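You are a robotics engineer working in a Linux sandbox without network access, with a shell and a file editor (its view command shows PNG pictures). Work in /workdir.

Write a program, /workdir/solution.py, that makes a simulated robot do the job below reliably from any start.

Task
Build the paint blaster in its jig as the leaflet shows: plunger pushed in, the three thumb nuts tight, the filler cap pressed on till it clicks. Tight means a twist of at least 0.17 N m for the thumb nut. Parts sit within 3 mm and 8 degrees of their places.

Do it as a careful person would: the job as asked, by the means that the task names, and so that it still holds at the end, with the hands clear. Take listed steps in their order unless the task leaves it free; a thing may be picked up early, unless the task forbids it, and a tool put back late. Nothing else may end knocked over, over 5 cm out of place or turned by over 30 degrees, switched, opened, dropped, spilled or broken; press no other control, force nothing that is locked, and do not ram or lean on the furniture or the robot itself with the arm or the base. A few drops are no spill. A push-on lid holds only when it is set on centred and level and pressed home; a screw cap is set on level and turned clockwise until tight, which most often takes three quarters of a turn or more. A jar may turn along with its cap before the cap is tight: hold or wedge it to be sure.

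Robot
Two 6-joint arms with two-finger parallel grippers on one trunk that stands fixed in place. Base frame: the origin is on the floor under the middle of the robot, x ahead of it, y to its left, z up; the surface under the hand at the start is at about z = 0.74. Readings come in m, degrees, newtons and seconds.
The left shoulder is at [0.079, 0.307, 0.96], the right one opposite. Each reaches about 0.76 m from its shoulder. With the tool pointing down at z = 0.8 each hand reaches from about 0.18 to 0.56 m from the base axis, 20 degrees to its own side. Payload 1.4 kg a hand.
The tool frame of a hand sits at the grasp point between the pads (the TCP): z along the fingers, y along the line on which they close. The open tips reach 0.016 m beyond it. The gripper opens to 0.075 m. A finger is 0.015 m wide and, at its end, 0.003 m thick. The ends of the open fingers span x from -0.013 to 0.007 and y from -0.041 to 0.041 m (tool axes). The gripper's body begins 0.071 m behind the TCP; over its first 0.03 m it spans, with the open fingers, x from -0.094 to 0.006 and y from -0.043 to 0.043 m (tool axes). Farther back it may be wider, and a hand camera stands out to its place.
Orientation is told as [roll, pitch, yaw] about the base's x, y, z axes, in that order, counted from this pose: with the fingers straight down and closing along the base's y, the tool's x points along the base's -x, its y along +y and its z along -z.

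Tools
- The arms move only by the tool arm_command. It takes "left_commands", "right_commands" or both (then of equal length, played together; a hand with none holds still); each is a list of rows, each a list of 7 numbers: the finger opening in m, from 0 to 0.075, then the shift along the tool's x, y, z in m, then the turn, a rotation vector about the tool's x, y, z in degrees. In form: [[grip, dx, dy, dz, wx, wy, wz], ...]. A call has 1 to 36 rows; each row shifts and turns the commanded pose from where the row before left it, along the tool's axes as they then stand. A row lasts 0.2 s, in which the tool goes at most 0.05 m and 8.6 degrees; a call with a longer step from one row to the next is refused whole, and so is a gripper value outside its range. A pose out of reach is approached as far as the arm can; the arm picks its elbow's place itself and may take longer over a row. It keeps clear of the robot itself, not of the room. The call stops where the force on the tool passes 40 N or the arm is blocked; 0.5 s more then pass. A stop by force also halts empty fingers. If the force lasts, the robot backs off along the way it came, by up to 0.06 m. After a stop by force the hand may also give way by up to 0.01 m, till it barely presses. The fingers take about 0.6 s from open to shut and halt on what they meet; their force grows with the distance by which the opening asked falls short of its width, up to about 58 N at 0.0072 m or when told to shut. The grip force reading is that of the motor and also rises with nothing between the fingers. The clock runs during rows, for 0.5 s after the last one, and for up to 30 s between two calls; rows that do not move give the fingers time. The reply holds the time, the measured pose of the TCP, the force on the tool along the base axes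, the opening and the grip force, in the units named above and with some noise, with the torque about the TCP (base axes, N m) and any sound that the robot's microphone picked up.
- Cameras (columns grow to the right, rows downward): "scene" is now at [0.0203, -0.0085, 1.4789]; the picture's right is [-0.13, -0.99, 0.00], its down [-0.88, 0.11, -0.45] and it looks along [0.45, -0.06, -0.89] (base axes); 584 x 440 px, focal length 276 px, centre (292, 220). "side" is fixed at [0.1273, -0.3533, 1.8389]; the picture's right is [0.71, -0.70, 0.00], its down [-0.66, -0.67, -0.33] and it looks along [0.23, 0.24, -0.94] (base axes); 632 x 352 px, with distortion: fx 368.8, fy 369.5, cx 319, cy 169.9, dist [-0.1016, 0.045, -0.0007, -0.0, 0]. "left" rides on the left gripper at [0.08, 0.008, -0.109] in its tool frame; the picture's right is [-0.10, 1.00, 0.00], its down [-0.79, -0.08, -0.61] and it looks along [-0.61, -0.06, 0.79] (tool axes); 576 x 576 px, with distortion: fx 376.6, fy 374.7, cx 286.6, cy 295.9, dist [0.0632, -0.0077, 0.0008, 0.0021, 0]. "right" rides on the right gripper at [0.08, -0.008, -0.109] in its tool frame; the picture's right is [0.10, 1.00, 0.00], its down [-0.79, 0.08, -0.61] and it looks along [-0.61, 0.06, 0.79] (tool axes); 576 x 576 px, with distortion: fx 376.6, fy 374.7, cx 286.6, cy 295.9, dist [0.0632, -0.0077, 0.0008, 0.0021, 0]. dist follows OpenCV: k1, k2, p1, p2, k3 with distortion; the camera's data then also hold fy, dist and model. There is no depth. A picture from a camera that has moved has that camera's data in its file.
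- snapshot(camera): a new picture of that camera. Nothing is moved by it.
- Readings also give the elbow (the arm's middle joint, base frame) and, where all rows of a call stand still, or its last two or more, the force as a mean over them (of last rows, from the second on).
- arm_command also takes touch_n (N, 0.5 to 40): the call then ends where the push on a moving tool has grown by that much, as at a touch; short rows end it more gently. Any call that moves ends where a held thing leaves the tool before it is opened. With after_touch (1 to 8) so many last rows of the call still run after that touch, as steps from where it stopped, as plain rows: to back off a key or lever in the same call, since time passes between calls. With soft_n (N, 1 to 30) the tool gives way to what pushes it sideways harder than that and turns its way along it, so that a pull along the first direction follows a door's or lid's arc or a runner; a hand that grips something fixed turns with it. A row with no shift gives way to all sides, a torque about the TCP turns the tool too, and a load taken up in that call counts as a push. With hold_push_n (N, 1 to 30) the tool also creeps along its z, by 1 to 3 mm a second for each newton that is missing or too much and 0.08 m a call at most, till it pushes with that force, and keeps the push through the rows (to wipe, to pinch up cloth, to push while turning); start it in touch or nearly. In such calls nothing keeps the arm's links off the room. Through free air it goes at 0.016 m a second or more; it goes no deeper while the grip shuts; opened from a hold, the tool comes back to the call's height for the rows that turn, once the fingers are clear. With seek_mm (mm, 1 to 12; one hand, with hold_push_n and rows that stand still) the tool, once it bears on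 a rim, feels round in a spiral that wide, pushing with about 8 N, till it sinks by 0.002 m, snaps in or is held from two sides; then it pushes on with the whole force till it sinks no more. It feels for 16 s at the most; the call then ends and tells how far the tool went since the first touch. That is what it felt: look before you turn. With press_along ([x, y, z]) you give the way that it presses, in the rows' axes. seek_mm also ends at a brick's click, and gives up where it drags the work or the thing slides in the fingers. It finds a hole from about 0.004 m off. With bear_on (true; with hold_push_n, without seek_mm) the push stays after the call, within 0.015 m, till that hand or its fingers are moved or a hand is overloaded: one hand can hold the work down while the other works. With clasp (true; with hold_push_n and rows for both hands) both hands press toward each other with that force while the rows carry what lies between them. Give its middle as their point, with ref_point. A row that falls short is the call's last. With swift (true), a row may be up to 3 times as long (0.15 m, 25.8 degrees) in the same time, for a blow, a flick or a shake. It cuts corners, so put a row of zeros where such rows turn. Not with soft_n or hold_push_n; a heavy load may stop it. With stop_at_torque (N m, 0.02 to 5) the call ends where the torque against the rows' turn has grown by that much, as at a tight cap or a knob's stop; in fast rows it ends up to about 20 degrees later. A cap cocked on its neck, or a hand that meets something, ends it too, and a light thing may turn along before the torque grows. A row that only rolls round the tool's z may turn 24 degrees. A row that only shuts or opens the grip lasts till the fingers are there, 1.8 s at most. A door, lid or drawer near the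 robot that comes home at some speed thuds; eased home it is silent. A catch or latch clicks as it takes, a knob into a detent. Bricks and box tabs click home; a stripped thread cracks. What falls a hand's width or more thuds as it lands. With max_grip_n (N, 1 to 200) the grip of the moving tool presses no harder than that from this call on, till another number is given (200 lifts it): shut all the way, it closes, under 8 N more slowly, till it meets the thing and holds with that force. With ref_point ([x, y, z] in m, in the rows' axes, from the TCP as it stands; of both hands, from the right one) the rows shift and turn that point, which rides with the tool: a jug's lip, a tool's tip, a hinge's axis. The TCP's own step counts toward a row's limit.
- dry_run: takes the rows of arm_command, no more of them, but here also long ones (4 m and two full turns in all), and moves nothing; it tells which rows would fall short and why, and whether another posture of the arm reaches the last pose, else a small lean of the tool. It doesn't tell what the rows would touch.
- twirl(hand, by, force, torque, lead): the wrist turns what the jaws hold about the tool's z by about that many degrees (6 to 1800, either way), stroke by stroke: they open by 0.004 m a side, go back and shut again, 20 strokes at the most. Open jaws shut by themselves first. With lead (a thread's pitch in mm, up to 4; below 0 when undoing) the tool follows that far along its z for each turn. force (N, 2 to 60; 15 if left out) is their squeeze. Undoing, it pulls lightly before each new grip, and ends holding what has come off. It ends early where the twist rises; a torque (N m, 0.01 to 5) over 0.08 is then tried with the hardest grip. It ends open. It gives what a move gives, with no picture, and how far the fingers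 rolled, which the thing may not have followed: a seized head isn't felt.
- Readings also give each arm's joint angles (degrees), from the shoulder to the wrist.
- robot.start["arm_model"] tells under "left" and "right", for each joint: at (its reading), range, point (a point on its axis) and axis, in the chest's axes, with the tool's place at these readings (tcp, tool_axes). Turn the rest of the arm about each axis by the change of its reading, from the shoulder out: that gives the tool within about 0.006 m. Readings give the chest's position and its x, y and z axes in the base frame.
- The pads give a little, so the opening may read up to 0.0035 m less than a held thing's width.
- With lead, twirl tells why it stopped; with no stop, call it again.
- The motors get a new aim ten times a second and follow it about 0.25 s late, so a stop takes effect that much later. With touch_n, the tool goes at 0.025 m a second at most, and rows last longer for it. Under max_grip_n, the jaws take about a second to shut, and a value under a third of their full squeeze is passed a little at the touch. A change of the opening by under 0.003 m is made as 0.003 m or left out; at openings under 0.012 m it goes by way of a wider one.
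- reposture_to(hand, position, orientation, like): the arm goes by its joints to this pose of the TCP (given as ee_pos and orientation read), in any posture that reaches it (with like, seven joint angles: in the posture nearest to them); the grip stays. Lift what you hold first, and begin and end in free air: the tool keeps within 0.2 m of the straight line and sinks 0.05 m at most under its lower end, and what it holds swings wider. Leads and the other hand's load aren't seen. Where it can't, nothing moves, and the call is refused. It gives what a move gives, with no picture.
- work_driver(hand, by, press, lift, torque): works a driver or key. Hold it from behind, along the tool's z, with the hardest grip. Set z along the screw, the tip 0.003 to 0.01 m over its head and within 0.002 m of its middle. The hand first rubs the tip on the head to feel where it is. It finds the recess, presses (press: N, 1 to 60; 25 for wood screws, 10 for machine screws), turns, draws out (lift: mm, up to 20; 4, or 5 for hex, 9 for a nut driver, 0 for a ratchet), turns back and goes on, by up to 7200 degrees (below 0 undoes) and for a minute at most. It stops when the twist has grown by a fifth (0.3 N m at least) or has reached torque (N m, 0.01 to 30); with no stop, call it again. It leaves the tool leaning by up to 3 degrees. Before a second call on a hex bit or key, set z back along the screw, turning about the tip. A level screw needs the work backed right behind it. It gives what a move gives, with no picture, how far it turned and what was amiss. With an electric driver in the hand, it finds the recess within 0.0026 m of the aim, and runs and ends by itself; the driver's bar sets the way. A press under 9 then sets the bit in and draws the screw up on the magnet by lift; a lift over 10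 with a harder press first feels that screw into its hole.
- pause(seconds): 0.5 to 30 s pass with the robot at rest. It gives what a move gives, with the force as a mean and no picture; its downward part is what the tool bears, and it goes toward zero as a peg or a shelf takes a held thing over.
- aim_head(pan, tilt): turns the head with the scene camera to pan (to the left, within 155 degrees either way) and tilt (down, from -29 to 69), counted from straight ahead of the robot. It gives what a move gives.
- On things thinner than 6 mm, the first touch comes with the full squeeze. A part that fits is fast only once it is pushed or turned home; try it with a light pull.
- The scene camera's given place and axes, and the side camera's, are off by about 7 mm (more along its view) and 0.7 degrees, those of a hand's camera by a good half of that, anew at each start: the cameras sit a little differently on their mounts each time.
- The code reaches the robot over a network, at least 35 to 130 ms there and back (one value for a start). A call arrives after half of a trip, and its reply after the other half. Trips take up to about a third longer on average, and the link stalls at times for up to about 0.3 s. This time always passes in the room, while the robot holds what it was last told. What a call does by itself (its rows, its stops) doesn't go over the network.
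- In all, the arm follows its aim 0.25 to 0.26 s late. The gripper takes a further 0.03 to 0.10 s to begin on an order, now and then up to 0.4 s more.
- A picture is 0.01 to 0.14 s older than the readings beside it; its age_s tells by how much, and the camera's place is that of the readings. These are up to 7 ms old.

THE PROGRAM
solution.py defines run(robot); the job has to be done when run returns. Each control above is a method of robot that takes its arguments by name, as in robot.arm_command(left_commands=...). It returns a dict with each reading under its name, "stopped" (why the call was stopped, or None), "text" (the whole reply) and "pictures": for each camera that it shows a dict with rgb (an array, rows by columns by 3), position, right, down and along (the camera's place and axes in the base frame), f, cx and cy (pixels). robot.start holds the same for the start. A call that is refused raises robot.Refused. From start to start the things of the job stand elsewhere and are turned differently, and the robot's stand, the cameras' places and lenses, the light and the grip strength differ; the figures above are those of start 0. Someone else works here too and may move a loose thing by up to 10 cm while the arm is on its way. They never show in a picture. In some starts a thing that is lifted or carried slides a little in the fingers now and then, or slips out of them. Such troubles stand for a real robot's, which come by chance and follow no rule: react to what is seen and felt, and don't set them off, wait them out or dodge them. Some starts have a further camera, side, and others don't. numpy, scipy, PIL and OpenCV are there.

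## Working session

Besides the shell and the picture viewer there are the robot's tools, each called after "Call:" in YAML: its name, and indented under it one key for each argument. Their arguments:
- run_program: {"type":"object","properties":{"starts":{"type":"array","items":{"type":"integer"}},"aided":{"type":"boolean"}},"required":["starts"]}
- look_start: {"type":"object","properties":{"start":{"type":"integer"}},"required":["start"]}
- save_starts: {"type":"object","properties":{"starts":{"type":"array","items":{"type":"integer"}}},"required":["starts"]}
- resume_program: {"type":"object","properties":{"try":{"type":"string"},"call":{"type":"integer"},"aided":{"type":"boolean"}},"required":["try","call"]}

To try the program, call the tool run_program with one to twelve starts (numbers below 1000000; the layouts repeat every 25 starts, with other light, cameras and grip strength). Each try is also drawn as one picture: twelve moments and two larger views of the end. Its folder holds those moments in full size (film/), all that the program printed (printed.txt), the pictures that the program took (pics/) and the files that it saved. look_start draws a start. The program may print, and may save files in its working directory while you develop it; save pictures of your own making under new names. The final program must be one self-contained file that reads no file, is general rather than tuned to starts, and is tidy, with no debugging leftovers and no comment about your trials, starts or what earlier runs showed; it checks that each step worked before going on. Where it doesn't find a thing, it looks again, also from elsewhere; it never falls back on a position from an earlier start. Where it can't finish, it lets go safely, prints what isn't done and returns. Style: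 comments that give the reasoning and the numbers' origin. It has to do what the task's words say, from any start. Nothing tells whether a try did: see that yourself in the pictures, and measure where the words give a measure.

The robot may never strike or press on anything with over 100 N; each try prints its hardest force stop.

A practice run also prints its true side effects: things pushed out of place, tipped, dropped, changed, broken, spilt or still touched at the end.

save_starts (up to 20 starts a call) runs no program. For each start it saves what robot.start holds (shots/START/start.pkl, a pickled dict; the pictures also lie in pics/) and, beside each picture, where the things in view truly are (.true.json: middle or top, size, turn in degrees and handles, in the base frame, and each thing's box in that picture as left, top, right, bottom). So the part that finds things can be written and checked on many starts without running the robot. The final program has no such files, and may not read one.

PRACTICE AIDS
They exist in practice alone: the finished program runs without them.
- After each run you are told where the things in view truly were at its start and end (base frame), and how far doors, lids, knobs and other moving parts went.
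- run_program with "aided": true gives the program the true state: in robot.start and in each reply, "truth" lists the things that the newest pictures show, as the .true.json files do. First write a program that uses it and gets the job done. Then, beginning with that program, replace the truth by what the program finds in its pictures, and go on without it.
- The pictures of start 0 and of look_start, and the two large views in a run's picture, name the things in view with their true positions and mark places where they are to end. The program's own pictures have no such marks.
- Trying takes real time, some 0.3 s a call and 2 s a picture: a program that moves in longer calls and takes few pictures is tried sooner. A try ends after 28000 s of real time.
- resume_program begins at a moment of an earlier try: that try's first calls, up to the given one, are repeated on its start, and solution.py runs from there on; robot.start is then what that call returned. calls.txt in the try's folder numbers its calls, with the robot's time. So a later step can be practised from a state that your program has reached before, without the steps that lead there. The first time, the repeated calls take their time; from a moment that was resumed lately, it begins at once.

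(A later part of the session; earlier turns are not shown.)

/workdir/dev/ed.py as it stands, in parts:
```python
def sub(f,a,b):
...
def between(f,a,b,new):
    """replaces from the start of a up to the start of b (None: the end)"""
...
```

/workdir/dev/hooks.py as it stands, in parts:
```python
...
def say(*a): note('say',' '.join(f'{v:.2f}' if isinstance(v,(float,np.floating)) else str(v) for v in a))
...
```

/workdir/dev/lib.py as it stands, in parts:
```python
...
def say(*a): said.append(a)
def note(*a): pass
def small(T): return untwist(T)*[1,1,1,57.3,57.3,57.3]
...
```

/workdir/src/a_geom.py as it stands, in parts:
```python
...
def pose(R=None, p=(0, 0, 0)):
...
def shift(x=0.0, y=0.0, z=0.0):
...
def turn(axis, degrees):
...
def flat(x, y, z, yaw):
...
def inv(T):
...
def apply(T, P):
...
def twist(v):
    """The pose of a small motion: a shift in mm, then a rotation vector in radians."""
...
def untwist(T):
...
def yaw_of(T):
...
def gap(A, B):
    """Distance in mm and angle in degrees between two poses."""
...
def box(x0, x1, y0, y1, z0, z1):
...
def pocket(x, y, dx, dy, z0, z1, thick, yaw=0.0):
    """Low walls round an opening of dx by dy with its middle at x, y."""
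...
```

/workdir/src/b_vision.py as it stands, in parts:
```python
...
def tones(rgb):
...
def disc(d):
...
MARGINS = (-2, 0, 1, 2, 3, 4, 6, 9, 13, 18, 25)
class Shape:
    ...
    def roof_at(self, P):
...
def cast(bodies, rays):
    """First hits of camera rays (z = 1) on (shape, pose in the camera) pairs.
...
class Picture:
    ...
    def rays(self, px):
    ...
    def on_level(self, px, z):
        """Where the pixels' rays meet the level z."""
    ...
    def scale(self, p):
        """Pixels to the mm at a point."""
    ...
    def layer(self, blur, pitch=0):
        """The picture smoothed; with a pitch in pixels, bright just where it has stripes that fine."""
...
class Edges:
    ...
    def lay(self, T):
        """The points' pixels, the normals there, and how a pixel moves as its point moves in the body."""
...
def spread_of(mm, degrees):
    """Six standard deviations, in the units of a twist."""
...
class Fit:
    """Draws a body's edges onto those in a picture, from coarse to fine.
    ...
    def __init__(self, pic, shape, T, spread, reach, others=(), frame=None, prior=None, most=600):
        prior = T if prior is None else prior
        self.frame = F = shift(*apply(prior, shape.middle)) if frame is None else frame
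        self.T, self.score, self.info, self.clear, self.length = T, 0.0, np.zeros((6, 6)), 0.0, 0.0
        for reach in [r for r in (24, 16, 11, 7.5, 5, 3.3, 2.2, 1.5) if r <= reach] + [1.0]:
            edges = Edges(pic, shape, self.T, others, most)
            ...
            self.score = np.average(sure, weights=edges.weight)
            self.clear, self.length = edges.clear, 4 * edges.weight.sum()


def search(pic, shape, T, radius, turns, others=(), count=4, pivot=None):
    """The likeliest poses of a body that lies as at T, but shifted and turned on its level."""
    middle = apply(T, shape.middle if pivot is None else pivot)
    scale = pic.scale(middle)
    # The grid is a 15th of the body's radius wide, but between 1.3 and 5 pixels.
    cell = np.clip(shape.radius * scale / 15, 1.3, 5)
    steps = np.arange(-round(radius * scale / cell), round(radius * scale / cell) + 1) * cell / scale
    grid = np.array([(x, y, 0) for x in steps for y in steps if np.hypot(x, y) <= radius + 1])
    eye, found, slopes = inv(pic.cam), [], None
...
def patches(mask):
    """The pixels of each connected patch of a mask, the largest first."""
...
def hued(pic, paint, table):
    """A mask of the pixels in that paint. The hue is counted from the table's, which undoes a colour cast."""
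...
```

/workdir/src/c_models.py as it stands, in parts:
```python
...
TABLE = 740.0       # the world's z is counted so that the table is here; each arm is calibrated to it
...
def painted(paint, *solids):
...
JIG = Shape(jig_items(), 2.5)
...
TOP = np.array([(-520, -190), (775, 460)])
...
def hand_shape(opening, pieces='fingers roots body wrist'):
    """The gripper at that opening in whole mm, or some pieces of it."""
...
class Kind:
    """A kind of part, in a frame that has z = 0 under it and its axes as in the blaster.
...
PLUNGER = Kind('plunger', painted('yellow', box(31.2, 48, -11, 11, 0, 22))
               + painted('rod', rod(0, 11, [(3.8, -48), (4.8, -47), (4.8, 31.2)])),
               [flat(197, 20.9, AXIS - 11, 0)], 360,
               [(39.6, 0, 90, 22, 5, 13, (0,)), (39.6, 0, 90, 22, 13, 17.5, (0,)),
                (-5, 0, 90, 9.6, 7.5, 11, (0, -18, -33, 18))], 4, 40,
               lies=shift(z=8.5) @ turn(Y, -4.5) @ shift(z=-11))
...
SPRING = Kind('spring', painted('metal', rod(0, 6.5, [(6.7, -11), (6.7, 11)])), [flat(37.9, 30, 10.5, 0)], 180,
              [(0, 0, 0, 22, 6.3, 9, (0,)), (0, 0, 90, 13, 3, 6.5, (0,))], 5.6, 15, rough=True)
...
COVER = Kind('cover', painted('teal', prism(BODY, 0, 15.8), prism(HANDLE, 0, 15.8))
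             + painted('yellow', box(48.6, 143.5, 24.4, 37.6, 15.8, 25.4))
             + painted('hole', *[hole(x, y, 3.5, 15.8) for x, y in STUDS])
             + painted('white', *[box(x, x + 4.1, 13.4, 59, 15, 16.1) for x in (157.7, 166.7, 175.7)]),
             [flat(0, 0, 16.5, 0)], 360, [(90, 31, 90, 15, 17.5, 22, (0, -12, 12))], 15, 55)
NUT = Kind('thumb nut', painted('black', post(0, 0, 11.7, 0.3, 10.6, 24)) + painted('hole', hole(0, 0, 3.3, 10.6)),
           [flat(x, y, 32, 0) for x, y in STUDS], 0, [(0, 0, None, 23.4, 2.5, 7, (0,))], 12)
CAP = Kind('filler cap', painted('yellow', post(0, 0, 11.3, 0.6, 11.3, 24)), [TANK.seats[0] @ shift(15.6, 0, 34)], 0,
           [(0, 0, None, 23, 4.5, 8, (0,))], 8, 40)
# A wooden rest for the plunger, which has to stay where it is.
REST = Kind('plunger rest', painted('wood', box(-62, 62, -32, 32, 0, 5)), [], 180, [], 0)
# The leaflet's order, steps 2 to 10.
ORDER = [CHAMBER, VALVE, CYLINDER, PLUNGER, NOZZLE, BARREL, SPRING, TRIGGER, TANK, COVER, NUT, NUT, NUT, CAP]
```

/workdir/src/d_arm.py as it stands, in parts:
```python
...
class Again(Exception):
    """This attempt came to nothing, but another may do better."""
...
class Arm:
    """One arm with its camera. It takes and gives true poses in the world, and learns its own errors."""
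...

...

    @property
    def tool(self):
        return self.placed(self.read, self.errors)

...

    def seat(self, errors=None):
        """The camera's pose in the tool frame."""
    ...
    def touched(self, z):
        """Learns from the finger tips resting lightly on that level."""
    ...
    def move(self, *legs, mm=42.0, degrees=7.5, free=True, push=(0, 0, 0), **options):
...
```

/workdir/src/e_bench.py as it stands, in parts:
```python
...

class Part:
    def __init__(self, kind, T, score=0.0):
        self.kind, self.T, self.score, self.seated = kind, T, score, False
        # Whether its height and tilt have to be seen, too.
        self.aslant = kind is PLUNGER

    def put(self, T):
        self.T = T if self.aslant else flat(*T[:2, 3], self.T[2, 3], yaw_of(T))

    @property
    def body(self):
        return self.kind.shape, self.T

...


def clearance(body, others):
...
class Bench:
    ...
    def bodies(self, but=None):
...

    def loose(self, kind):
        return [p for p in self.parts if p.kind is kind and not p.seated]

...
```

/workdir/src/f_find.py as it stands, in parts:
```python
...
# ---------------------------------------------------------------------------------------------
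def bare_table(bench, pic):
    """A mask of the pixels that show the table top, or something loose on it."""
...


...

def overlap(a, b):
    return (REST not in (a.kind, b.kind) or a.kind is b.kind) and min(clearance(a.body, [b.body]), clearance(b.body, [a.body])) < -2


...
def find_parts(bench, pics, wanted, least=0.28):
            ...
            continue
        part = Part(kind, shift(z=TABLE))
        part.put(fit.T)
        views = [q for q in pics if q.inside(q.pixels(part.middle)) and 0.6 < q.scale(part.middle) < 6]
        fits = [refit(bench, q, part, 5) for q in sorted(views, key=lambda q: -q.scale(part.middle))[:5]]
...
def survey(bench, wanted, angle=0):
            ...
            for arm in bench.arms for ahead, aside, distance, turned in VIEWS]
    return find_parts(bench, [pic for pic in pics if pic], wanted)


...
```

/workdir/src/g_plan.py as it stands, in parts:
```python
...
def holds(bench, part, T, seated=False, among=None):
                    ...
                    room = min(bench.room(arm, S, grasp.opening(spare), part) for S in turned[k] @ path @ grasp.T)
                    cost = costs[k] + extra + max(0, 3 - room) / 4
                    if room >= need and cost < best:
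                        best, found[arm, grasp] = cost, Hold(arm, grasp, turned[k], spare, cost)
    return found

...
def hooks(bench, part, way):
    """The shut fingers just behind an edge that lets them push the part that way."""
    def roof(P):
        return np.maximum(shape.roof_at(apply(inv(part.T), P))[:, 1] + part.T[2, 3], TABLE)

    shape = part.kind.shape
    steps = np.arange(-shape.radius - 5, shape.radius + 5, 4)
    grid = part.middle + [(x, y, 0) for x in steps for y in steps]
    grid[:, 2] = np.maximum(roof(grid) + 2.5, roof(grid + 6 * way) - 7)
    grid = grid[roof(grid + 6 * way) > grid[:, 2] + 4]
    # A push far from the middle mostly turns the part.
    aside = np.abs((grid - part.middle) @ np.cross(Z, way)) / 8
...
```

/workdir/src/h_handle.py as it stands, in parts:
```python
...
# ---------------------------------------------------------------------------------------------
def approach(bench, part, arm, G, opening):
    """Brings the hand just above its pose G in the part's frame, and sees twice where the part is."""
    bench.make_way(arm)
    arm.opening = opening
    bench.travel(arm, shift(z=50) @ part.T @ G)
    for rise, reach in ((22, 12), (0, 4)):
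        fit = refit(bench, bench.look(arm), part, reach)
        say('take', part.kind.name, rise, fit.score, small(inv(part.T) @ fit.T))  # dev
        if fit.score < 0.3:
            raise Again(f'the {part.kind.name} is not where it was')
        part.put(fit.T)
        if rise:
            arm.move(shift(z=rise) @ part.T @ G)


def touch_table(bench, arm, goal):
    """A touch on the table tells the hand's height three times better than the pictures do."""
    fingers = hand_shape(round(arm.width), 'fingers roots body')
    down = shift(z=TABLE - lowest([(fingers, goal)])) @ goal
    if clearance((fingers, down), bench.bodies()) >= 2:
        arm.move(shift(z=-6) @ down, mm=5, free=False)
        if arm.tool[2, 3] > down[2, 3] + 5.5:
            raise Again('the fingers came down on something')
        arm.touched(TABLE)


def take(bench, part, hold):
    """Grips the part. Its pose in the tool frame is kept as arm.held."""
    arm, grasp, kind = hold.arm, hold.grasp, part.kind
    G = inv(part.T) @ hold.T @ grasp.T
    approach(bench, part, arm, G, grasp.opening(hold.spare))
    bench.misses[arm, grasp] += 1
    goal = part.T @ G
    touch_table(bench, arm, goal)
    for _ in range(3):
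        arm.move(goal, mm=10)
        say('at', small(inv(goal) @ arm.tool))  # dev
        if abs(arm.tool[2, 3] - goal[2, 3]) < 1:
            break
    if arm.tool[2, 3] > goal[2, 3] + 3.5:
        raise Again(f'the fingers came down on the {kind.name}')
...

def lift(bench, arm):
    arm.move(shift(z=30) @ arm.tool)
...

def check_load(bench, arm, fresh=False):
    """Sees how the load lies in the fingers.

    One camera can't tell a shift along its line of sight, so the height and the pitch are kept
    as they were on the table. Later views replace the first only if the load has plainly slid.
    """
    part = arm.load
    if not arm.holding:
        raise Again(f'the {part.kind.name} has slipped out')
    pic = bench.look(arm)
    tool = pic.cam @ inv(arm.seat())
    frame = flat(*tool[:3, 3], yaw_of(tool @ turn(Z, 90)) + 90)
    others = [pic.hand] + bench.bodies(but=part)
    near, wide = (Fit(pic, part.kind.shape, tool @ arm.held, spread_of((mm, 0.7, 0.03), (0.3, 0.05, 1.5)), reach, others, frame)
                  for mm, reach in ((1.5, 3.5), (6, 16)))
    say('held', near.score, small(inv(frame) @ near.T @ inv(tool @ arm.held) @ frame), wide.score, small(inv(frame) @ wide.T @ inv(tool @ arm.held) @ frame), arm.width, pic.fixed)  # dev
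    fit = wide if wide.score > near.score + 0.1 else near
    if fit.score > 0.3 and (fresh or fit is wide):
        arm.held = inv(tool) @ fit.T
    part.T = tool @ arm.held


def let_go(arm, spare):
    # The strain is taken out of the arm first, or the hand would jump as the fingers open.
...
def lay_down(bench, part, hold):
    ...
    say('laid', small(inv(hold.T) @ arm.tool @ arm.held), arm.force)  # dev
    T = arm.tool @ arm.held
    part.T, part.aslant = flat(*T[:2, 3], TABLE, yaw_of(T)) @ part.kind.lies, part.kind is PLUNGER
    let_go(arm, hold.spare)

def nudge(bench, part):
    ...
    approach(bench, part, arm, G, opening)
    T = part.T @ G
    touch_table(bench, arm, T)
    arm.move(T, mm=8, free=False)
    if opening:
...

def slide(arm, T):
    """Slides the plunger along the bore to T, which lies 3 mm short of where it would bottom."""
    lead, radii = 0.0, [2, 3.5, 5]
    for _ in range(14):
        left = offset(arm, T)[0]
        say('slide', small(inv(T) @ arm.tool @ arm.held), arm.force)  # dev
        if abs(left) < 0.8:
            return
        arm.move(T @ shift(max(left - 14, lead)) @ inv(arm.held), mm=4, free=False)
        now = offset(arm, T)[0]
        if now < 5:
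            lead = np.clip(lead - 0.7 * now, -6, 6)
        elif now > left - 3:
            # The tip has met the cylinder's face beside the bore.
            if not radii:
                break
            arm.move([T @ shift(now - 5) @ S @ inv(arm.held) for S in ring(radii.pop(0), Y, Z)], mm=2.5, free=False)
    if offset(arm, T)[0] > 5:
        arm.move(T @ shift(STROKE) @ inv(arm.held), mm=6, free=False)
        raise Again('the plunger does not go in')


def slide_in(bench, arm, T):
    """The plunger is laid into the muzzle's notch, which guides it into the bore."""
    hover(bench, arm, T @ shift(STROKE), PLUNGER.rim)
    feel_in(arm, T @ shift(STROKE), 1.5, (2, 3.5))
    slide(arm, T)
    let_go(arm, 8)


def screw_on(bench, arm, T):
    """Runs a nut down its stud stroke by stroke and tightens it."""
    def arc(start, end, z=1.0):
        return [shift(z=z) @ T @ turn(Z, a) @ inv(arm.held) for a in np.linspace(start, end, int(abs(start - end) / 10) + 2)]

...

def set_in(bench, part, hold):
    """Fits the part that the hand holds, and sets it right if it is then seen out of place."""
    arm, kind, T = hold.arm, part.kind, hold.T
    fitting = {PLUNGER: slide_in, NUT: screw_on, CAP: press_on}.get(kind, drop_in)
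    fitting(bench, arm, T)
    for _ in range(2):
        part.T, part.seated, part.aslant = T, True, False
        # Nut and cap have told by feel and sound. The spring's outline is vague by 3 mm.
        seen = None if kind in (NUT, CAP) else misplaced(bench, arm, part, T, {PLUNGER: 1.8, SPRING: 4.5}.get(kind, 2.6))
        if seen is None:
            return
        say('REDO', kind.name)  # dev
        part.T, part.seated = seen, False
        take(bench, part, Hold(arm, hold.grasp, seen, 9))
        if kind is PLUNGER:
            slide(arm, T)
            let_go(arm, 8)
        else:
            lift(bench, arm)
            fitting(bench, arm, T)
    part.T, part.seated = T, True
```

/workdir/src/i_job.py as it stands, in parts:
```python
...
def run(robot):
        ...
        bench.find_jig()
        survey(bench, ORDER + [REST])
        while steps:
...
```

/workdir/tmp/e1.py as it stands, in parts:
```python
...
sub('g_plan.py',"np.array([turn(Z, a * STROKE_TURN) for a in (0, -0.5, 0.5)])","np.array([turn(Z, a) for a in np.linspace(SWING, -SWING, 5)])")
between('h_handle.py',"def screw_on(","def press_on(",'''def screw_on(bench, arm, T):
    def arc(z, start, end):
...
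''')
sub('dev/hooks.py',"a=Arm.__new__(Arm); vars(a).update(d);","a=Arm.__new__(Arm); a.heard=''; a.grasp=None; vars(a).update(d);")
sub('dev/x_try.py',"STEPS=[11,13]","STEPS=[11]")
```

View /workdir/tmp/a.png

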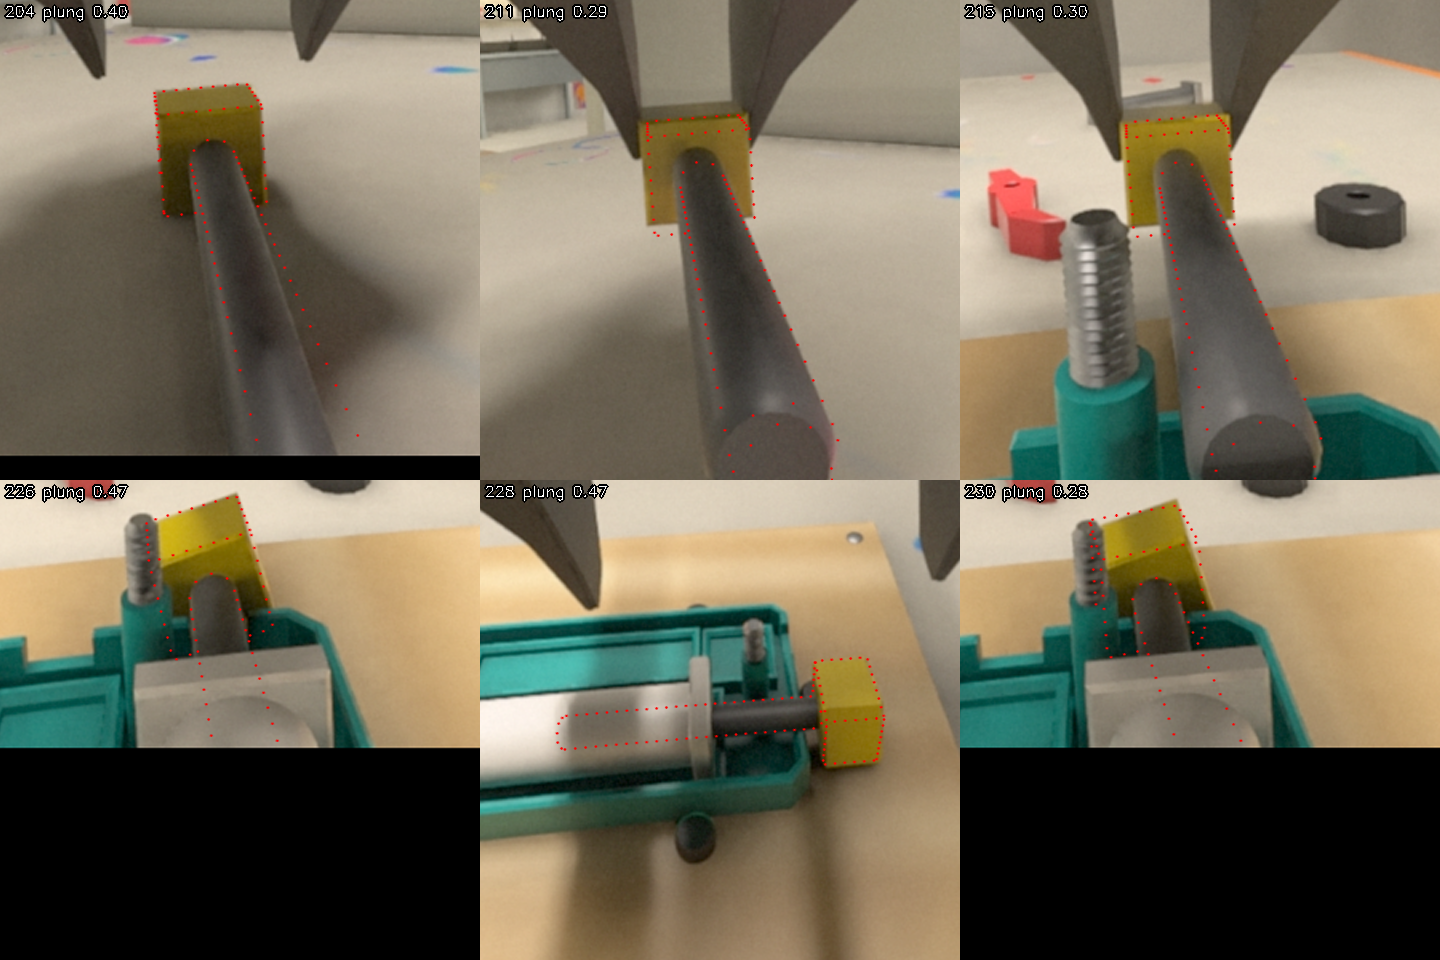

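```bash
cd /workdir; cp -r src bak/src_c7a; cd dev; cat ed.py; python - <<'E'
from ed import *
# ---- vision: tempering along the line of sight
sub('b_vision','''        self.frame = F = shift(*apply(prior, shape.middle)) if frame is None else frame
''','''        F = shift(*apply(prior, shape.middle)) if frame is None else frame
        self.given = pic, shape, prior, F[:3, :3] * spread[:3]
''')
sub('b_vision','''            self.clear, self.length = edges.clear, 4 * edges.weight.sum()

''','''            self.clear, self.length = edges.clear, 4 * edges.weight.sum()

    @property
    def tempered(self):
        """Blur lets a small body's size tell its distance only to 1.5%; there the prior keeps its say."""
        pic, shape, prior, root = self.given
        p, P = apply(prior, shape.middle), root @ root.T
        moved, sight = apply(self.T, shape.middle) - p, 0.015 * (p - pic.cam[:3, 3])
        return shift(*P @ np.linalg.solve(P + np.outer(sight, sight), moved) - moved) @ self.T

''')
# ---- models
sub('c_models','''# A wooden rest for the plunger, which has to stay where it is.
REST = Kind('plunger rest', painted('wood', box(-62, 62, -32, 32, 0, 5)), [], 180, [], 0)''','''# A wooden rest for the plunger and the spring, which has to stay where it is.
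REST_TOP = 5.0
REST = Kind('plunger rest', painted('wood', box(-62, 62, -32, 32, 0, REST_TOP), box(31, 39, 6, 26, REST_TOP, 11),
                                    *pocket(0, -18, 23, 14, REST_TOP, 9, 2.5)), [], 360, [], 0)''')
# ---- bench
between('e_bench','class Part:','    @property\n    def body','''class Part:
    """A part at the pose T. It lies flat on that level; with None, its height and tilt have to be seen, too."""

    def __init__(self, kind, T, level=TABLE):
        self.kind, self.level, self.score, self.seated = kind, level, 0.0, False
        self.put(T)

    def put(self, T):
        B = T @ inv(self.kind.lies)
        self.T = T if self.level is None else flat(*B[:2, 3], self.level, yaw_of(B)) @ self.kind.lies

''')
sub('e_bench','''    def loose(self, kind):''','''    def floor(self, P, but=None):
        """The height of what lies under each of the points."""
        roofs = [shape.roof_at(apply(inv(T), P))[:, MARGINS.index(0)] + T[2, 3] for shape, T in self.bodies(but)]
        return np.maximum(np.max(roofs, axis=0), TABLE)

    def on_rest(self, P, margin=0):
        """Whether any of the points is over the plunger rest."""
        return any((np.abs(apply(inv(rest.T), P)[..., :2]) < REST.size[:2] / 2 + margin).all(-1).any()
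                   for rest in self.loose(REST))

    def level(self, kind, T):
        """The level that a loose part at T lies on; None if it may be propped on the rest's edge."""
        if kind is REST or not self.on_rest(apply(T, kind.shape.skin), 3):
            return TABLE
        if kind.shape.radius < 20:
            return TABLE + REST_TOP * self.on_rest(apply(T, kind.shape.middle), 3)
        return None

    def loose(self, kind):''')
# ---- finding
between('f_find','def bare_table','def overlap','''def backdrop(bench, pic):
    """Masks of the pixels where a loose part may show: before the table, and before the plunger rest."""
    px = np.stack(np.meshgrid(*[np.arange(2, n, 4) for n in pic.size]), -1)
    P = pic.on_level(px, TABLE)
    place = apply(inv(bench.jig), P)[:, :2]
    # Beyond 600 mm a pixel is too coarse for the small parts.
    near = ((place > TOP[0] - 25) & (place < TOP[1])).all(1) & (np.linalg.norm(P - pic.cam[:3, 3], axis=1) < 600)
    rests = [p.body for p in bench.loose(REST)]
    known = rests + [pic.hand, (JIG, bench.jig), *bench.furniture] + [p.body for p in bench.parts if p.seated]
    who = np.full(len(P), len(known))
    who[near] = cast([(shape, inv(pic.cam) @ T) for shape, T in known], pic.rays(px)[near])[3]
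    masks = [cv2.resize(m.reshape(px.shape[:2]).astype(np.uint8), pic.size.tolist(), interpolation=cv2.INTER_NEAREST)
             for m in (who < len(rests), (who >= 0) & (who < len(rests)))]
    return [cv2.erode(m, disc(9)) > 0 for m in masks]


def suggestions(bench, pic, kinds):
    """(kind, where the middle of its painted portion may be) for each patch of a fitting hue and size."""
    table, rest = backdrop(bench, pic)
    if table.sum() < 2000:
        return
    # On the table, grey parts show by their sharp edges alone; shadows are softer than 3.5% a pixel.
    tone = tones(pic.layer(0.9))
    sharp = np.hypot(*np.gradient(tone[..., 0])) > 0.035
    gaudy = np.linalg.norm(tone[..., 1:] - np.median(tone[table][:, 1:], axis=0), axis=2) > 0.25
    grey = (sharp & table & (cv2.dilate(gaudy.astype(np.uint8), disc(7)) == 0)) | (rest & ~gaudy)
    grey = patches(cv2.morphologyEx(cv2.morphologyEx(grey.astype(np.uint8), cv2.MORPH_CLOSE, disc(11)),
                                    cv2.MORPH_OPEN, disc(5)))
    for kind in kinds:
        for px in grey if kind.paint in ('white', 'metal', 'black') else patches(hued(pic, kind.paint, table) & table):
            z = TABLE + kind.patch[2]
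            z += REST_TOP * bench.on_rest(pic.on_level(px.mean(0), z + REST_TOP), 3)
            (x, y), sides, _ = cv2.minAreaRect(pic.on_level(px, z)[:, :2].astype(np.float32))
            if 0.6 * kind.size[0] < max(sides) < 1.35 * np.linalg.norm(kind.size) + 14 and min(sides) > 0.4 * kind.size[1]:
                yield kind, np.array([x, y, z]), pic.scale((x, y, z))


def refit(bench, pic, part, reach=7.0):
    """The part fitted anew within `reach` mm of where it is believed to be.

    Even on a known level its height is left free, as the camera's own may be off by 2 mm.
    """
    spread = spread_of((6, 6, 3), (12, 4, 8)) if part.level is None else spread_of((6, 6, 2), (0.5, 0.5, 8))
    return Fit(pic, part.kind.shape, part.T, spread, reach * pic.scale(part.middle), [pic.hand] + bench.bodies(but=part),
               part.T @ shift(*part.kind.shape.middle), most=300)


def seek_out(bench, pic, kind, p):
    """The best fit of that kind of part with its painted portion near p."""
    T = pose(kind.lies[:3, :3], p) @ shift(*-kind.patch)
    turns = np.arange(0, kind.period or 1, 4 if kind is COVER else 7.5)
    fits = search(pic, kind.shape, T, 7 + 0.12 * kind.size[0], turns, [pic.hand, (JIG, bench.jig)], 4, kind.patch)
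    return max(fits, key=lambda f: f.score, default=None)


''')
sub('f_find','''        part = Part(kind, shift(z=TABLE))
        part.put(fit.T)
''','''        part = Part(kind, fit.tempered, bench.level(kind, fit.tempered))
''')
sub('f_find','''    return find_parts(bench, [pic for pic in pics if pic], wanted)''','''    pics = [pic for pic in pics if pic]
    # The rest comes first, since other things may lie on it.
    if not bench.loose(REST):
        find_parts(bench, pics, [REST], 0.45)
    return find_parts(bench, pics, wanted)''')
sub('i_job','survey(bench, ORDER + [REST])','survey(bench, ORDER)')
# ---- planning
sub('g_plan','''                    cost = costs[k] + extra + max(0, 3 - room) / 4
                    if room >= need and cost < best:
                        best, found[arm, grasp] = cost, Hold(arm, grasp, turned[k], spare, cost)''','''                    cost = costs[k] + extra + max(0, 3 - room) / 4
                    if room >= need and cost < best:
                        # An awkward grasp matters more in the jig than on the table.
                        best, found[arm, grasp] = cost, Hold(arm, grasp, turned[k], spare, cost + seated * grasp.cost / 2)''')
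sub('g_plan','''    def roof(P):
        return np.maximum(shape.roof_at(apply(inv(part.T), P))[:, 1] + part.T[2, 3], TABLE)

    shape = part.kind.shape
    steps = np.arange(-shape.radius - 5, shape.radius + 5, 4)
    grid = part.middle + [(x, y, 0) for x in steps for y in steps]
    grid[:, 2] = np.maximum(roof(grid) + 2.5, roof(grid + 6 * way) - 7)
    grid = grid[roof(grid + 6 * way) > grid[:, 2] + 4]
''','''    steps = np.arange(-part.kind.shape.radius - 5, part.kind.shape.radius + 5, 4)
    grid = part.middle + [(x, y, 0) for x in steps for y in steps]
    edge = bench.floor(grid + 6 * way)
    grid[:, 2] = np.maximum(bench.floor(grid) + 2.5, edge - 7)
    grid = grid[(edge > grid[:, 2] + 4) & (edge > bench.floor(grid + 6 * way, but=part))]
''')
# ---- handling
between('h_handle','def approach','def lift','''def approach(bench, part, arm, G, opening):
    """Brings the hand just above its pose G in the part's frame, and sees twice where the part is."""
    bench.make_way(arm)
    arm.opening = opening
    bench.travel(arm, shift(z=50) @ part.T @ G)
    for rise, reach in ((22, 12), (0, 4)):
        pic = bench.look(arm)
        # A part in the jig has just been seen from two sides, which is better than one look among the others.
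        if not part.seated:
            fit = refit(bench, pic, part, reach)
            say('take', part.kind.name, rise, fit.score, small(inv(part.T) @ fit.tempered))  # dev
            if fit.score < 0.3:
                raise Again(f'the {part.kind.name} is not where it was')
            part.put(fit.tempered)
        if rise:
            arm.move(shift(z=rise) @ part.T @ G)


def touch_down(bench, part, arm, G):
    """A touch on the flat top beside the part tells the hand's height better than the pictures do."""
    goal, fingers = part.T @ G, hand_shape(round(arm.width), 'fingers roots body')
    V = apply(goal, fingers.verts)
    tips = V[V[:, 2] < V[:, 2].min() + 0.5]
    floor = bench.floor(np.vstack([tips + d for d in (4 * X, 4 * Y, -4 * X, -4 * Y)]))
    down = shift(z=floor.max() - tips[0, 2]) @ goal
    if np.ptp(floor) > 1 or clearance((fingers, shift(z=3) @ down), bench.bodies()) < 2:
        return
    for depth in (6, 13):
        arm.move(shift(z=-depth) @ down, mm=5, free=False)
        # Friction alone holds the hand up to 3 mm above its aim.
        if (miss := arm.tool[2, 3] - down[2, 3]) > 3 - depth:
            break
    # The lowest part is 11 mm high.
    if miss > 9:
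        raise Again('the fingers came down on something')
    before = arm.tool
    arm.touched(floor.max())
    # The part was seen from the hand, so it shifts with it.
    part.put(shift(*(arm.tool - before)[:3, 3]) @ part.T)


def take(bench, part, hold):
    """Grips the part. Its pose in the tool frame is kept as arm.held."""
    arm, grasp, kind = hold.arm, hold.grasp, part.kind
    G = inv(part.T) @ hold.T @ grasp.T
    approach(bench, part, arm, G, grasp.opening(hold.spare))
    bench.misses[arm, grasp] += 1
    touch_down(bench, part, arm, G)
    goal = part.T @ G
    for _ in range(3):
        arm.move(goal, mm=10)
        say('at', small(inv(goal) @ arm.tool))  # dev
        if abs(arm.tool[2, 3] - goal[2, 3]) < 1.2:
            break
    if arm.tool[2, 3] > goal[2, 3] + 3.5:
        raise Again(f'the fingers came down on the {kind.name}')
    arm.fingers(0, max_grip_n=kind.squeeze)
    say('width', arm.width, grasp.width)  # dev
    # The opening reads up to 3.5 mm less than the thing is wide.
    if abs(arm.width - grasp.width + 1) > 4:
        raise Again(f'the fingers missed the {kind.name}')
    bench.misses[arm, grasp] -= 1
    # The fingers centre and square the part between them; along the pads it stays where it lay.
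    error = untwist(inv(arm.tool) @ goal) * (1, 0, 1, 0.5, 1, 0.5)
    arm.load, arm.grasp, arm.held = part, grasp, twist(error) @ inv(grasp.T)
    part.seated = False


''')
between('h_handle','def check_load','def let_go','''def check_load(bench, arm, fresh=False):
    """Sees how the load lies in the fingers.

    The first view has the plainest background; later ones replace it only if the load has slid.
    """
    part = arm.load
    if not arm.holding:
        raise Again(f'the {part.kind.name} has slipped out')
    pic = bench.look(arm)
    tool = pic.cam @ inv(arm.seat())
    frame = flat(*tool[:3, 3], yaw_of(tool @ turn(Z, 90)) + 90)
    others = [pic.hand] + bench.bodies(but=part)
    near, wide = (Fit(pic, part.kind.shape, tool @ arm.held, spread_of((mm, 0.7, mm / 1.5), (0.3, pitch, 1.5)), reach,
                      others, frame) for mm, pitch, reach in ((1.5, 0.05, 5), (4, 2, 16)))
    say('held', near.score, small(inv(frame) @ near.tempered @ inv(tool @ arm.held) @ frame), wide.score, small(inv(frame) @ wide.tempered @ inv(tool @ arm.held) @ frame), arm.width, pic.fixed)  # dev
    fit = wide if wide.score > near.score + 0.1 else near
    T = fit.tempered
    if fit.score > 0.3 and (fresh or fit is wide or gap(T, tool @ arm.held)[0] > 1.5):
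        arm.held = inv(tool) @ T
    part.T = tool @ arm.held


''')
sub('h_handle','''    T = arm.tool @ arm.held
    part.T, part.aslant = flat(*T[:2, 3], TABLE, yaw_of(T)) @ part.kind.lies, part.kind is PLUNGER
''','''    part.level = TABLE
    part.put(arm.tool @ arm.held)
''')
sub('h_handle','''    T = part.T @ G
    touch_table(bench, arm, T)
''','''    touch_down(bench, part, arm, G)
    T = part.T @ G
''')
between('h_handle','def slide(','def screw_on','''def slide(arm, T):
    """Slides the plunger along the bore to T, which lies 3 mm short of where it would bottom.

    The hand aims a little low all the way: a rod that rides high lifts the cylinder out of its pocket.
    """
    lead, radii, low = 0.0, [2, 3.5, 5], shift(z=-2) @ T
    for _ in range(14):
        left = offset(arm, T)[0]
        say('slide', small(inv(T) @ arm.tool @ arm.held), arm.force)  # dev
        if abs(left) < 0.8:
            return
        arm.move(low @ shift(max(left - 14, lead)) @ inv(arm.held), mm=4, free=False)
        now = offset(arm, T)[0]
        if now < 5:
            lead = np.clip(lead - 0.7 * now, -6, 6)
        elif now > left - 3:
            # The tip has met the cylinder's face beside the bore.
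            if not radii:
                break
            arm.move([low @ shift(now - 5) @ S @ inv(arm.held) for S in ring(radii.pop(0), Y, Z)], mm=2.5, free=False)
    if offset(arm, T)[0] > 5:
        arm.move(T @ shift(STROKE) @ inv(arm.held), mm=6, free=False)
        raise Again('the plunger does not go in')


def slide_in(bench, arm, T):
    """The plunger is laid into the muzzle's notch, which guides it into the bore."""
    hover(bench, arm, T @ shift(STROKE), PLUNGER.rim)
    feel_in(arm, T @ shift(STROKE), 1.5, (2, 3.5))
    slide(arm, T)
    let_go(arm, 10)


''')
between('h_handle','def set_in',None,'''def set_in(bench, part, hold):
    """Fits the part that the hand holds, and sets it right if it is then seen out of place."""
    arm, kind, T = hold.arm, part.kind, hold.T
    fitting = {PLUNGER: slide_in, NUT: screw_on, CAP: press_on}.get(kind, drop_in)
    fitting(bench, arm, T)
    for _ in range(2):
        part.T, part.seated, part.level = T, True, None
        # Nut and cap have told by feel and sound. The spring's outline is vague by 3 mm.
        seen = None if kind in (NUT, CAP) else misplaced(bench, arm, part, T, {PLUNGER: 1.8, SPRING: 4.5}.get(kind, 2.6))
        if seen is None:
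            return
        say('REDO', kind.name)  # dev
        part.T = seen
        take(bench, part, Hold(arm, hold.grasp, seen, 9))
        if kind is PLUNGER:
            slide(arm, T)
            let_go(arm, 10)
        else:
            lift(bench, arm)
            fitting(bench, arm, T)
    part.T, part.seated = T, True
''')
E
grep -n "aslant\|\.frame\|touch_table\|bare_table" ../src/*.py *.py
```

```text
def sub(f,a,b):
    f='/workdir/'+(f if '/' in f else 'src/'+f); s=open(f).read(); assert s.count(a)==1,(f,a,s.count(a)); open(f,'w').write(s.replace(a,b))
def between(f,a,b,new):
    """replaces from the start of a up to the start of b (None: the end)"""
    f='/workdir/'+(f if '/' in f else 'src/'+f); s=open(f).read(); assert s.count(a)==1,(f,a,s.count(a)); i=s.index(a); j=len(s) if b is None else s.index(b,i+1)
    open(f,'w').write(s[:i]+new+s[j:])
../src/b_vision.py:235:        self.framed = keep.mean() if len(keep) else 0.0
../src/b_vision.py:268:        self.clear = self.framed * (1 - (hidden & (who > 0).any(0)).sum() / max(len(i), 1))
../src/b_vision.py:338:        self.frame = F = shift(*apply(prior, shape.middle)) if frame is None else frame
../src/e_bench.py:12:        self.aslant = kind is PLUNGER
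../src/e_bench.py:15:        self.T = T if self.aslant else flat(*T[:2, 3], self.T[2, 3], yaw_of(T))
../src/f_find.py:5:def bare_table(bench, pic):
../src/f_find.py:20:    table = bare_table(bench, pic)
../src/f_find.py:43:    spread = spread_of((6, 6, 2), (12, 4, 8)) if part.aslant else spread_of((6, 6, 0.4), (0.5, 0.5, 8))
../src/h_handle.py:20:def touch_table(bench, arm, goal):
../src/h_handle.py:38:    touch_table(bench, arm, goal)
../src/h_handle.py:98:    part.T, part.aslant = flat(*T[:2, 3], TABLE, yaw_of(T)) @ part.kind.lies, part.kind is PLUNGER
../src/h_handle.py:108:    touch_table(bench, arm, T)
../src/h_handle.py:289:        part.T, part.seated, part.aslant = T, True, FalseTraceback (most recent call last):
  File "<stdin>", line 3, in <module>
  File "/workdir/dev/ed.py", line 2, in sub
    f='/workdir/'+(f if '/' in f else 'src/'+f); s=open(f).read(); assert s.count(a)==1,(f,a,s.count(a)); open(f,'w').write(s.replace(a,b))
                                                   ~~~~^^^
FileNotFoundError: [Errno 2] No such file or directory: '/workdir/src/b_vision'
```

```bash
cd /tmp/bash_jobs.$UID; ls -t | head -3; for d in $(ls -t | head -2); do ls -la $d; done
```

```text
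5b5609589cf5
total 20
drwx------ 2 agent agent 4096 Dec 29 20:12 .
drwx------ 3 agent agent 4096 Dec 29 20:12 ..
-rw-r--r-- 1 agent agent    5 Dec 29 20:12 pid
-rw-r--r-- 1 agent agent    0 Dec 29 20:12 stderr
-rw-r--r-- 1 agent agent   13 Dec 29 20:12 stdout
-rw-r--r-- 1 agent agent  312 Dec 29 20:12 waiter
```

```bash
cd /workdir/dev; cat > ed.py <<'E'
def _p(f): return '/workdir/'+(f if '/' in f else 'src/'+f)+('' if f.endswith('.py') else '.py')
def sub(f,a,b):
    f=_p(f); s=open(f).read()
    if s.count(a)!=1: print('FAILED',f,s.count(a),repr(a[:70])); return
    open(f,'w').write(s.replace(a,b))
def between(f,a,b,new):
    """replaces from the start of a up to the start of b (None: the end)"""
    f=_p(f); s=open(f).read()
    if s.count(a)!=1 or (b and b not in s[s.index(a)+1:]): print('FAILED',f,s.count(a),repr(a[:70])); open('/workdir/tmp/failed.txt','a').write(new); return
    i=s.index(a); j=len(s) if b is None else s.index(b,i+1)
    open(f,'w').write(s[:i]+new+s[j:])
E
cat > ../tmp/e.py <<'E'
from ed import *
# ---- vision: tempering along the line of sight
sub('b_vision','''        self.frame = F = shift(*apply(prior, shape.middle)) if frame is None else frame
''','''        F = shift(*apply(prior, shape.middle)) if frame is None else frame
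        self.given = pic, shape, prior, F[:3, :3] * spread[:3]
''')
sub('b_vision','''            self.clear, self.length = edges.clear, 4 * edges.weight.sum()

''','''            self.clear, self.length = edges.clear, 4 * edges.weight.sum()

    @property
    def tempered(self):
        """Blur lets a small body's size tell its distance only to 1.5%; there the prior keeps its say."""
        pic, shape, prior, root = self.given
        p, P = apply(prior, shape.middle), root @ root.T
        moved, sight = apply(self.T, shape.middle) - p, 0.015 * (p - pic.cam[:3, 3])
        return shift(*P @ np.linalg.solve(P + np.outer(sight, sight), moved) - moved) @ self.T

''')
# ---- models
sub('c_models','''# A wooden rest for the plunger, which has to stay where it is.
REST = Kind('plunger rest', painted('wood', box(-62, 62, -32, 32, 0, 5)), [], 180, [], 0)''','''# A wooden rest for the plunger and the spring, which has to stay where it is.
REST_TOP = 5.0
REST = Kind('plunger rest', painted('wood', box(-62, 62, -32, 32, 0, REST_TOP), box(31, 39, 6, 26, REST_TOP, 11),
                                    *pocket(0, -18, 23, 14, REST_TOP, 9, 2.5)), [], 360, [], 0)''')
# ---- bench
between('e_bench','class Part:','    @property\n    def body','''class Part:
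    """A part at the pose T. It lies flat on that level; with None, its height and tilt have to be seen, too."""

    def __init__(self, kind, T, level=TABLE):
        self.kind, self.level, self.score, self.seated = kind, level, 0.0, False
        self.put(T)

    def put(self, T):
        B = T @ inv(self.kind.lies)
        self.T = T if self.level is None else flat(*B[:2, 3], self.level, yaw_of(B)) @ self.kind.lies

''')
sub('e_bench','''    def loose(self, kind):''','''    def floor(self, P, but=None):
        """The height of what lies under each of the points."""
        roofs = [shape.roof_at(apply(inv(T), P))[:, MARGINS.index(0)] + T[2, 3] for shape, T in self.bodies(but)]
        return np.maximum(np.max(roofs, axis=0), TABLE)

    def on_rest(self, P, margin=0):
        """Whether any of the points is over the plunger rest."""
        return any((np.abs(apply(inv(rest.T), P)[..., :2]) < REST.size[:2] / 2 + margin).all(-1).any()
                   for rest in self.loose(REST))

    def level(self, kind, T):
        """The level that a loose part at T lies on; None if it may be propped on the rest's edge."""
        if kind is REST or not self.on_rest(apply(T, kind.shape.skin), 3):
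            return TABLE
        if kind.shape.radius < 20:
            return TABLE + REST_TOP * self.on_rest(apply(T, kind.shape.middle), 3)
        return None

    def loose(self, kind):''')
# ---- finding
between('f_find','def bare_table','def overlap','''def backdrop(bench, pic):
    """Masks of the pixels where a loose part may show: all of them, and those before the plunger rest."""
    px = np.stack(np.meshgrid(*[np.arange(2, n, 4) for n in pic.size]), -1)
    P = pic.on_level(px, TABLE)
    place = apply(inv(bench.jig), P)[:, :2]
    # Beyond 600 mm a pixel is too coarse for the small parts.
    near = ((place > TOP[0] - 25) & (place < TOP[1])).all(1) & (np.linalg.norm(P - pic.cam[:3, 3], axis=1) < 600)
    rests = [p.body for p in bench.loose(REST)]
    known = rests + [pic.hand, (JIG, bench.jig), *bench.furniture] + [p.body for p in bench.parts if p.seated]
    who = np.full(len(P), len(known))
    who[near] = cast([(shape, inv(pic.cam) @ T) for shape, T in known], pic.rays(px)[near])[3]
    masks = [cv2.resize(m.reshape(px.shape[:2]).astype(np.uint8), pic.size.tolist(), interpolation=cv2.INTER_NEAREST)
             for m in (who < len(rests), (who >= 0) & (who < len(rests)))]
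    return [cv2.erode(m, disc(9)) > 0 for m in masks]


def suggestions(bench, pic, kinds):
    """(kind, where the middle of its painted portion may be) for each patch of a fitting hue and size."""
    table, rest = backdrop(bench, pic)
    if table.sum() < 2000:
        return
    # On the table, grey parts show by their sharp edges alone; shadows are softer than 3.5% a pixel.
    tone = tones(pic.layer(0.9))
    sharp = np.hypot(*np.gradient(tone[..., 0])) > 0.035
    gaudy = np.linalg.norm(tone[..., 1:] - np.median(tone[table][:, 1:], axis=0), axis=2) > 0.25
    grey = (sharp & table & (cv2.dilate(gaudy.astype(np.uint8), disc(7)) == 0)) | (rest & ~gaudy)
    grey = patches(cv2.morphologyEx(cv2.morphologyEx(grey.astype(np.uint8), cv2.MORPH_CLOSE, disc(11)),
                                    cv2.MORPH_OPEN, disc(5)))
    for kind in kinds:
        for px in grey if kind.paint in ('white', 'metal', 'black') else patches(hued(pic, kind.paint, table) & table):
            z = TABLE + kind.patch[2]
            z += REST_TOP * bench.on_rest(pic.on_level(px.mean(0), z + REST_TOP), 3)
            (x, y), sides, _ = cv2.minAreaRect(pic.on_level(px, z)[:, :2].astype(np.float32))
            if 0.6 * kind.size[0] < max(sides) < 1.35 * np.linalg.norm(kind.size) + 14 and min(sides) > 0.4 * kind.size[1]:
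                yield kind, np.array([x, y, z]), pic.scale((x, y, z))


def refit(bench, pic, part, reach=7.0):
    """The part fitted anew within `reach` mm of where it is believed to be.

    Even on a known level its height is left free, as the camera's own may be off by 2 mm.
    """
    spread = spread_of((6, 6, 3), (12, 4, 8)) if part.level is None else spread_of((6, 6, 2), (0.5, 0.5, 8))
    return Fit(pic, part.kind.shape, part.T, spread, reach * pic.scale(part.middle), [pic.hand] + bench.bodies(but=part),
               part.T @ shift(*part.kind.shape.middle), most=300)


def seek_out(bench, pic, kind, p):
    """The best fit of that kind of part with its painted portion near p."""
    T = pose(kind.lies[:3, :3], p) @ shift(*-kind.patch)
    turns = np.arange(0, kind.period or 1, 4 if kind is COVER else 7.5)
    fits = search(pic, kind.shape, T, 7 + 0.12 * kind.size[0], turns, [pic.hand, (JIG, bench.jig)], 4, kind.patch)
    return max(fits, key=lambda f: f.score, default=None)


''')
sub('f_find','''        part = Part(kind, shift(z=TABLE))
        part.put(fit.T)
''','''        part = Part(kind, fit.tempered, bench.level(kind, fit.tempered))
''')
sub('f_find','''    return find_parts(bench, [pic for pic in pics if pic], wanted)''','''    pics = [pic for pic in pics if pic]
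    # The rest comes first, since other things may lie on it.
    if not bench.loose(REST):
        find_parts(bench, pics, [REST], 0.45)
    return find_parts(bench, pics, wanted)''')
sub('i_job','survey(bench, ORDER + [REST])','survey(bench, ORDER)')
# ---- planning
sub('g_plan','''                        best, found[arm, grasp] = cost, Hold(arm, grasp, turned[k], spare, cost)''','''                        # An awkward grasp matters more in the jig than on the table.
                        best, found[arm, grasp] = cost, Hold(arm, grasp, turned[k], spare, cost + seated * grasp.cost / 2)''')
between('g_plan','    def roof(P):','    # A push far from','''    steps = np.arange(-part.kind.shape.radius - 5, part.kind.shape.radius + 5, 4)
    grid = part.middle + [(x, y, 0) for x in steps for y in steps]
    edge = bench.floor(grid + 6 * way)
    grid[:, 2] = np.maximum(bench.floor(grid) + 2.5, edge - 7)
    grid = grid[(edge > grid[:, 2] + 4) & (edge > bench.floor(grid + 6 * way, but=part))]
''')
# ---- handling
between('h_handle','def approach','def lift','''def approach(bench, part, arm, G, opening):
    """Brings the hand just above its pose G in the part's frame, and sees twice where the part is."""
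    bench.make_way(arm)
    arm.opening = opening
    bench.travel(arm, shift(z=50) @ part.T @ G)
    for rise, reach in ((22, 12), (0, 4)):
        pic = bench.look(arm)
        # A part in the jig has just been seen from two sides, which is better than one look among the others.
        if not part.seated:
            fit = refit(bench, pic, part, reach)
            say('take', part.kind.name, rise, fit.score, small(inv(part.T) @ fit.tempered))  # dev
            if fit.score < 0.3:
                raise Again(f'the {part.kind.name} is not where it was')
            part.put(fit.tempered)
        if rise:
            arm.move(shift(z=rise) @ part.T @ G)


def touch_down(bench, part, arm, G):
    """A touch on the flat top beside the part tells the hand's height better than the pictures do."""
    goal, fingers = part.T @ G, hand_shape(round(arm.width), 'fingers roots body')
    V = apply(goal, fingers.verts)
    tips = V[V[:, 2] < V[:, 2].min() + 0.5]
    floor = bench.floor(np.vstack([tips + d for d in (4 * X, 4 * Y, -4 * X, -4 * Y)]))
    down = shift(z=floor.max() - tips[0, 2]) @ goal
    if np.ptp(floor) > 1 or clearance((fingers, shift(z=3) @ down), bench.bodies()) < 2:
        return
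    for depth in (6, 13):
        arm.move(shift(z=-depth) @ down, mm=5, free=False)
        # Friction alone holds the hand up to 3 mm above its aim.
        if (miss := arm.tool[2, 3] - down[2, 3]) > 3 - depth:
            break
    # The lowest part is 11 mm high.
    if miss > 9:
        raise Again('the fingers came down on something')
    before = arm.tool
    arm.touched(floor.max())
    # The part was seen from the hand, so it shifts with it.
    part.put(shift(*(arm.tool - before)[:3, 3]) @ part.T)


def take(bench, part, hold):
    """Grips the part. Its pose in the tool frame is kept as arm.held."""
    arm, grasp, kind = hold.arm, hold.grasp, part.kind
    G = inv(part.T) @ hold.T @ grasp.T
    approach(bench, part, arm, G, grasp.opening(hold.spare))
    bench.misses[arm, grasp] += 1
    touch_down(bench, part, arm, G)
    goal = part.T @ G
    for _ in range(3):
        arm.move(goal, mm=10)
        say('at', small(inv(goal) @ arm.tool))  # dev
        if abs(arm.tool[2, 3] - goal[2, 3]) < 1.2:
            break
    if arm.tool[2, 3] > goal[2, 3] + 3.5:
        raise Again(f'the fingers came down on the {kind.name}')
    arm.fingers(0, max_grip_n=kind.squeeze)
    say('width', arm.width, grasp.width)  # dev
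    # The opening reads up to 3.5 mm less than the thing is wide.
    if abs(arm.width - grasp.width + 1) > 4:
        raise Again(f'the fingers missed the {kind.name}')
    bench.misses[arm, grasp] -= 1
    # The fingers centre and square the part between them; along the pads it stays where it lay.
    error = untwist(inv(arm.tool) @ goal) * (1, 0, 1, 0.5, 1, 0.5)
    arm.load, arm.grasp, arm.held = part, grasp, twist(error) @ inv(grasp.T)
    part.seated = False


''')
between('h_handle','def check_load','def let_go','''def check_load(bench, arm, fresh=False):
    """Sees how the load lies in the fingers.

    The first view has the plainest background; later ones replace it only if the load has slid.
    """
    part = arm.load
    if not arm.holding:
        raise Again(f'the {part.kind.name} has slipped out')
    pic = bench.look(arm)
    tool = pic.cam @ inv(arm.seat())
    frame = flat(*tool[:3, 3], yaw_of(tool @ turn(Z, 90)) + 90)
    others = [pic.hand] + bench.bodies(but=part)
    near, wide = (Fit(pic, part.kind.shape, tool @ arm.held, spread_of((mm, 0.7, mm / 1.5), (0.3, pitch, 1.5)), reach,
                      others, frame) for mm, pitch, reach in ((1.5, 0.05, 5), (4, 2, 16)))
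    say('held', near.score, small(inv(frame) @ near.tempered @ inv(tool @ arm.held) @ frame), wide.score, small(inv(frame) @ wide.tempered @ inv(tool @ arm.held) @ frame), arm.width, pic.fixed)  # dev
    fit = wide if wide.score > near.score + 0.1 else near
    T = fit.tempered
    if fit.score > 0.3 and (fresh or fit is wide or gap(T, tool @ arm.held)[0] > 1.5):
        arm.held = inv(tool) @ T
    part.T = tool @ arm.held


''')
sub('h_handle','''    T = arm.tool @ arm.held
    part.T, part.aslant = flat(*T[:2, 3], TABLE, yaw_of(T)) @ part.kind.lies, part.kind is PLUNGER
''','''    part.level = TABLE
    part.put(arm.tool @ arm.held)
''')
sub('h_handle','''    T = part.T @ G
    touch_table(bench, arm, T)
''','''    touch_down(bench, part, arm, G)
    T = part.T @ G
''')
sub('h_handle','''    """Slides the plunger along the bore to T, which lies 3 mm short of where it would bottom."""
    lead, radii = 0.0, [2, 3.5, 5]
''','''    """Slides the plunger along the bore to T, which lies 3 mm short of where it would bottom.

    The hand aims a little low all the way: a rod that rides high lifts the cylinder out of its pocket.
    """
    lead, radii, low = 0.0, [2, 3.5, 5], shift(z=-2) @ T
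''')
sub('h_handle','arm.move(T @ shift(max(left - 14, lead))','arm.move(low @ shift(max(left - 14, lead))')
sub('h_handle','arm.move([T @ shift(now - 5) @ S','arm.move([low @ shift(now - 5) @ S')
sub('h_handle','''    slide(arm, T)
    let_go(arm, 8)


''','''    slide(arm, T)
    let_go(arm, 10)


''')
sub('h_handle','part.T, part.seated, part.aslant = T, True, False','part.T, part.seated, part.level = T, True, None')
sub('h_handle','part.T, part.seated = seen, False','part.T = seen')
sub('h_handle','''            let_go(arm, 8)
        else:''','''            let_go(arm, 10)
        else:''')
sub('dev/hooks','''def note(*a)''','''_le=Arm.learn; _lo=Arm.loosen
def _learn(self,predict,seen,cover):
    note('learn',self.name,predict.__name__,self.read,self.errors.copy(),predict(self.errors),seen,cover,self.width,self.told_seat,self.foot); _le(self,predict,seen,cover)
def _loosen(self,share): note('loosen',self.name,share,self.read); _lo(self,share)
Arm.learn=_learn; Arm.loosen=_loosen
def note(*a)''')
E
PYTHONPATH=. python ../tmp/e.py; grep -n "aslant\|\.frame\b\|touch_table\|bare_table" ../src/*.py *.py
```

```text
(no output)
```

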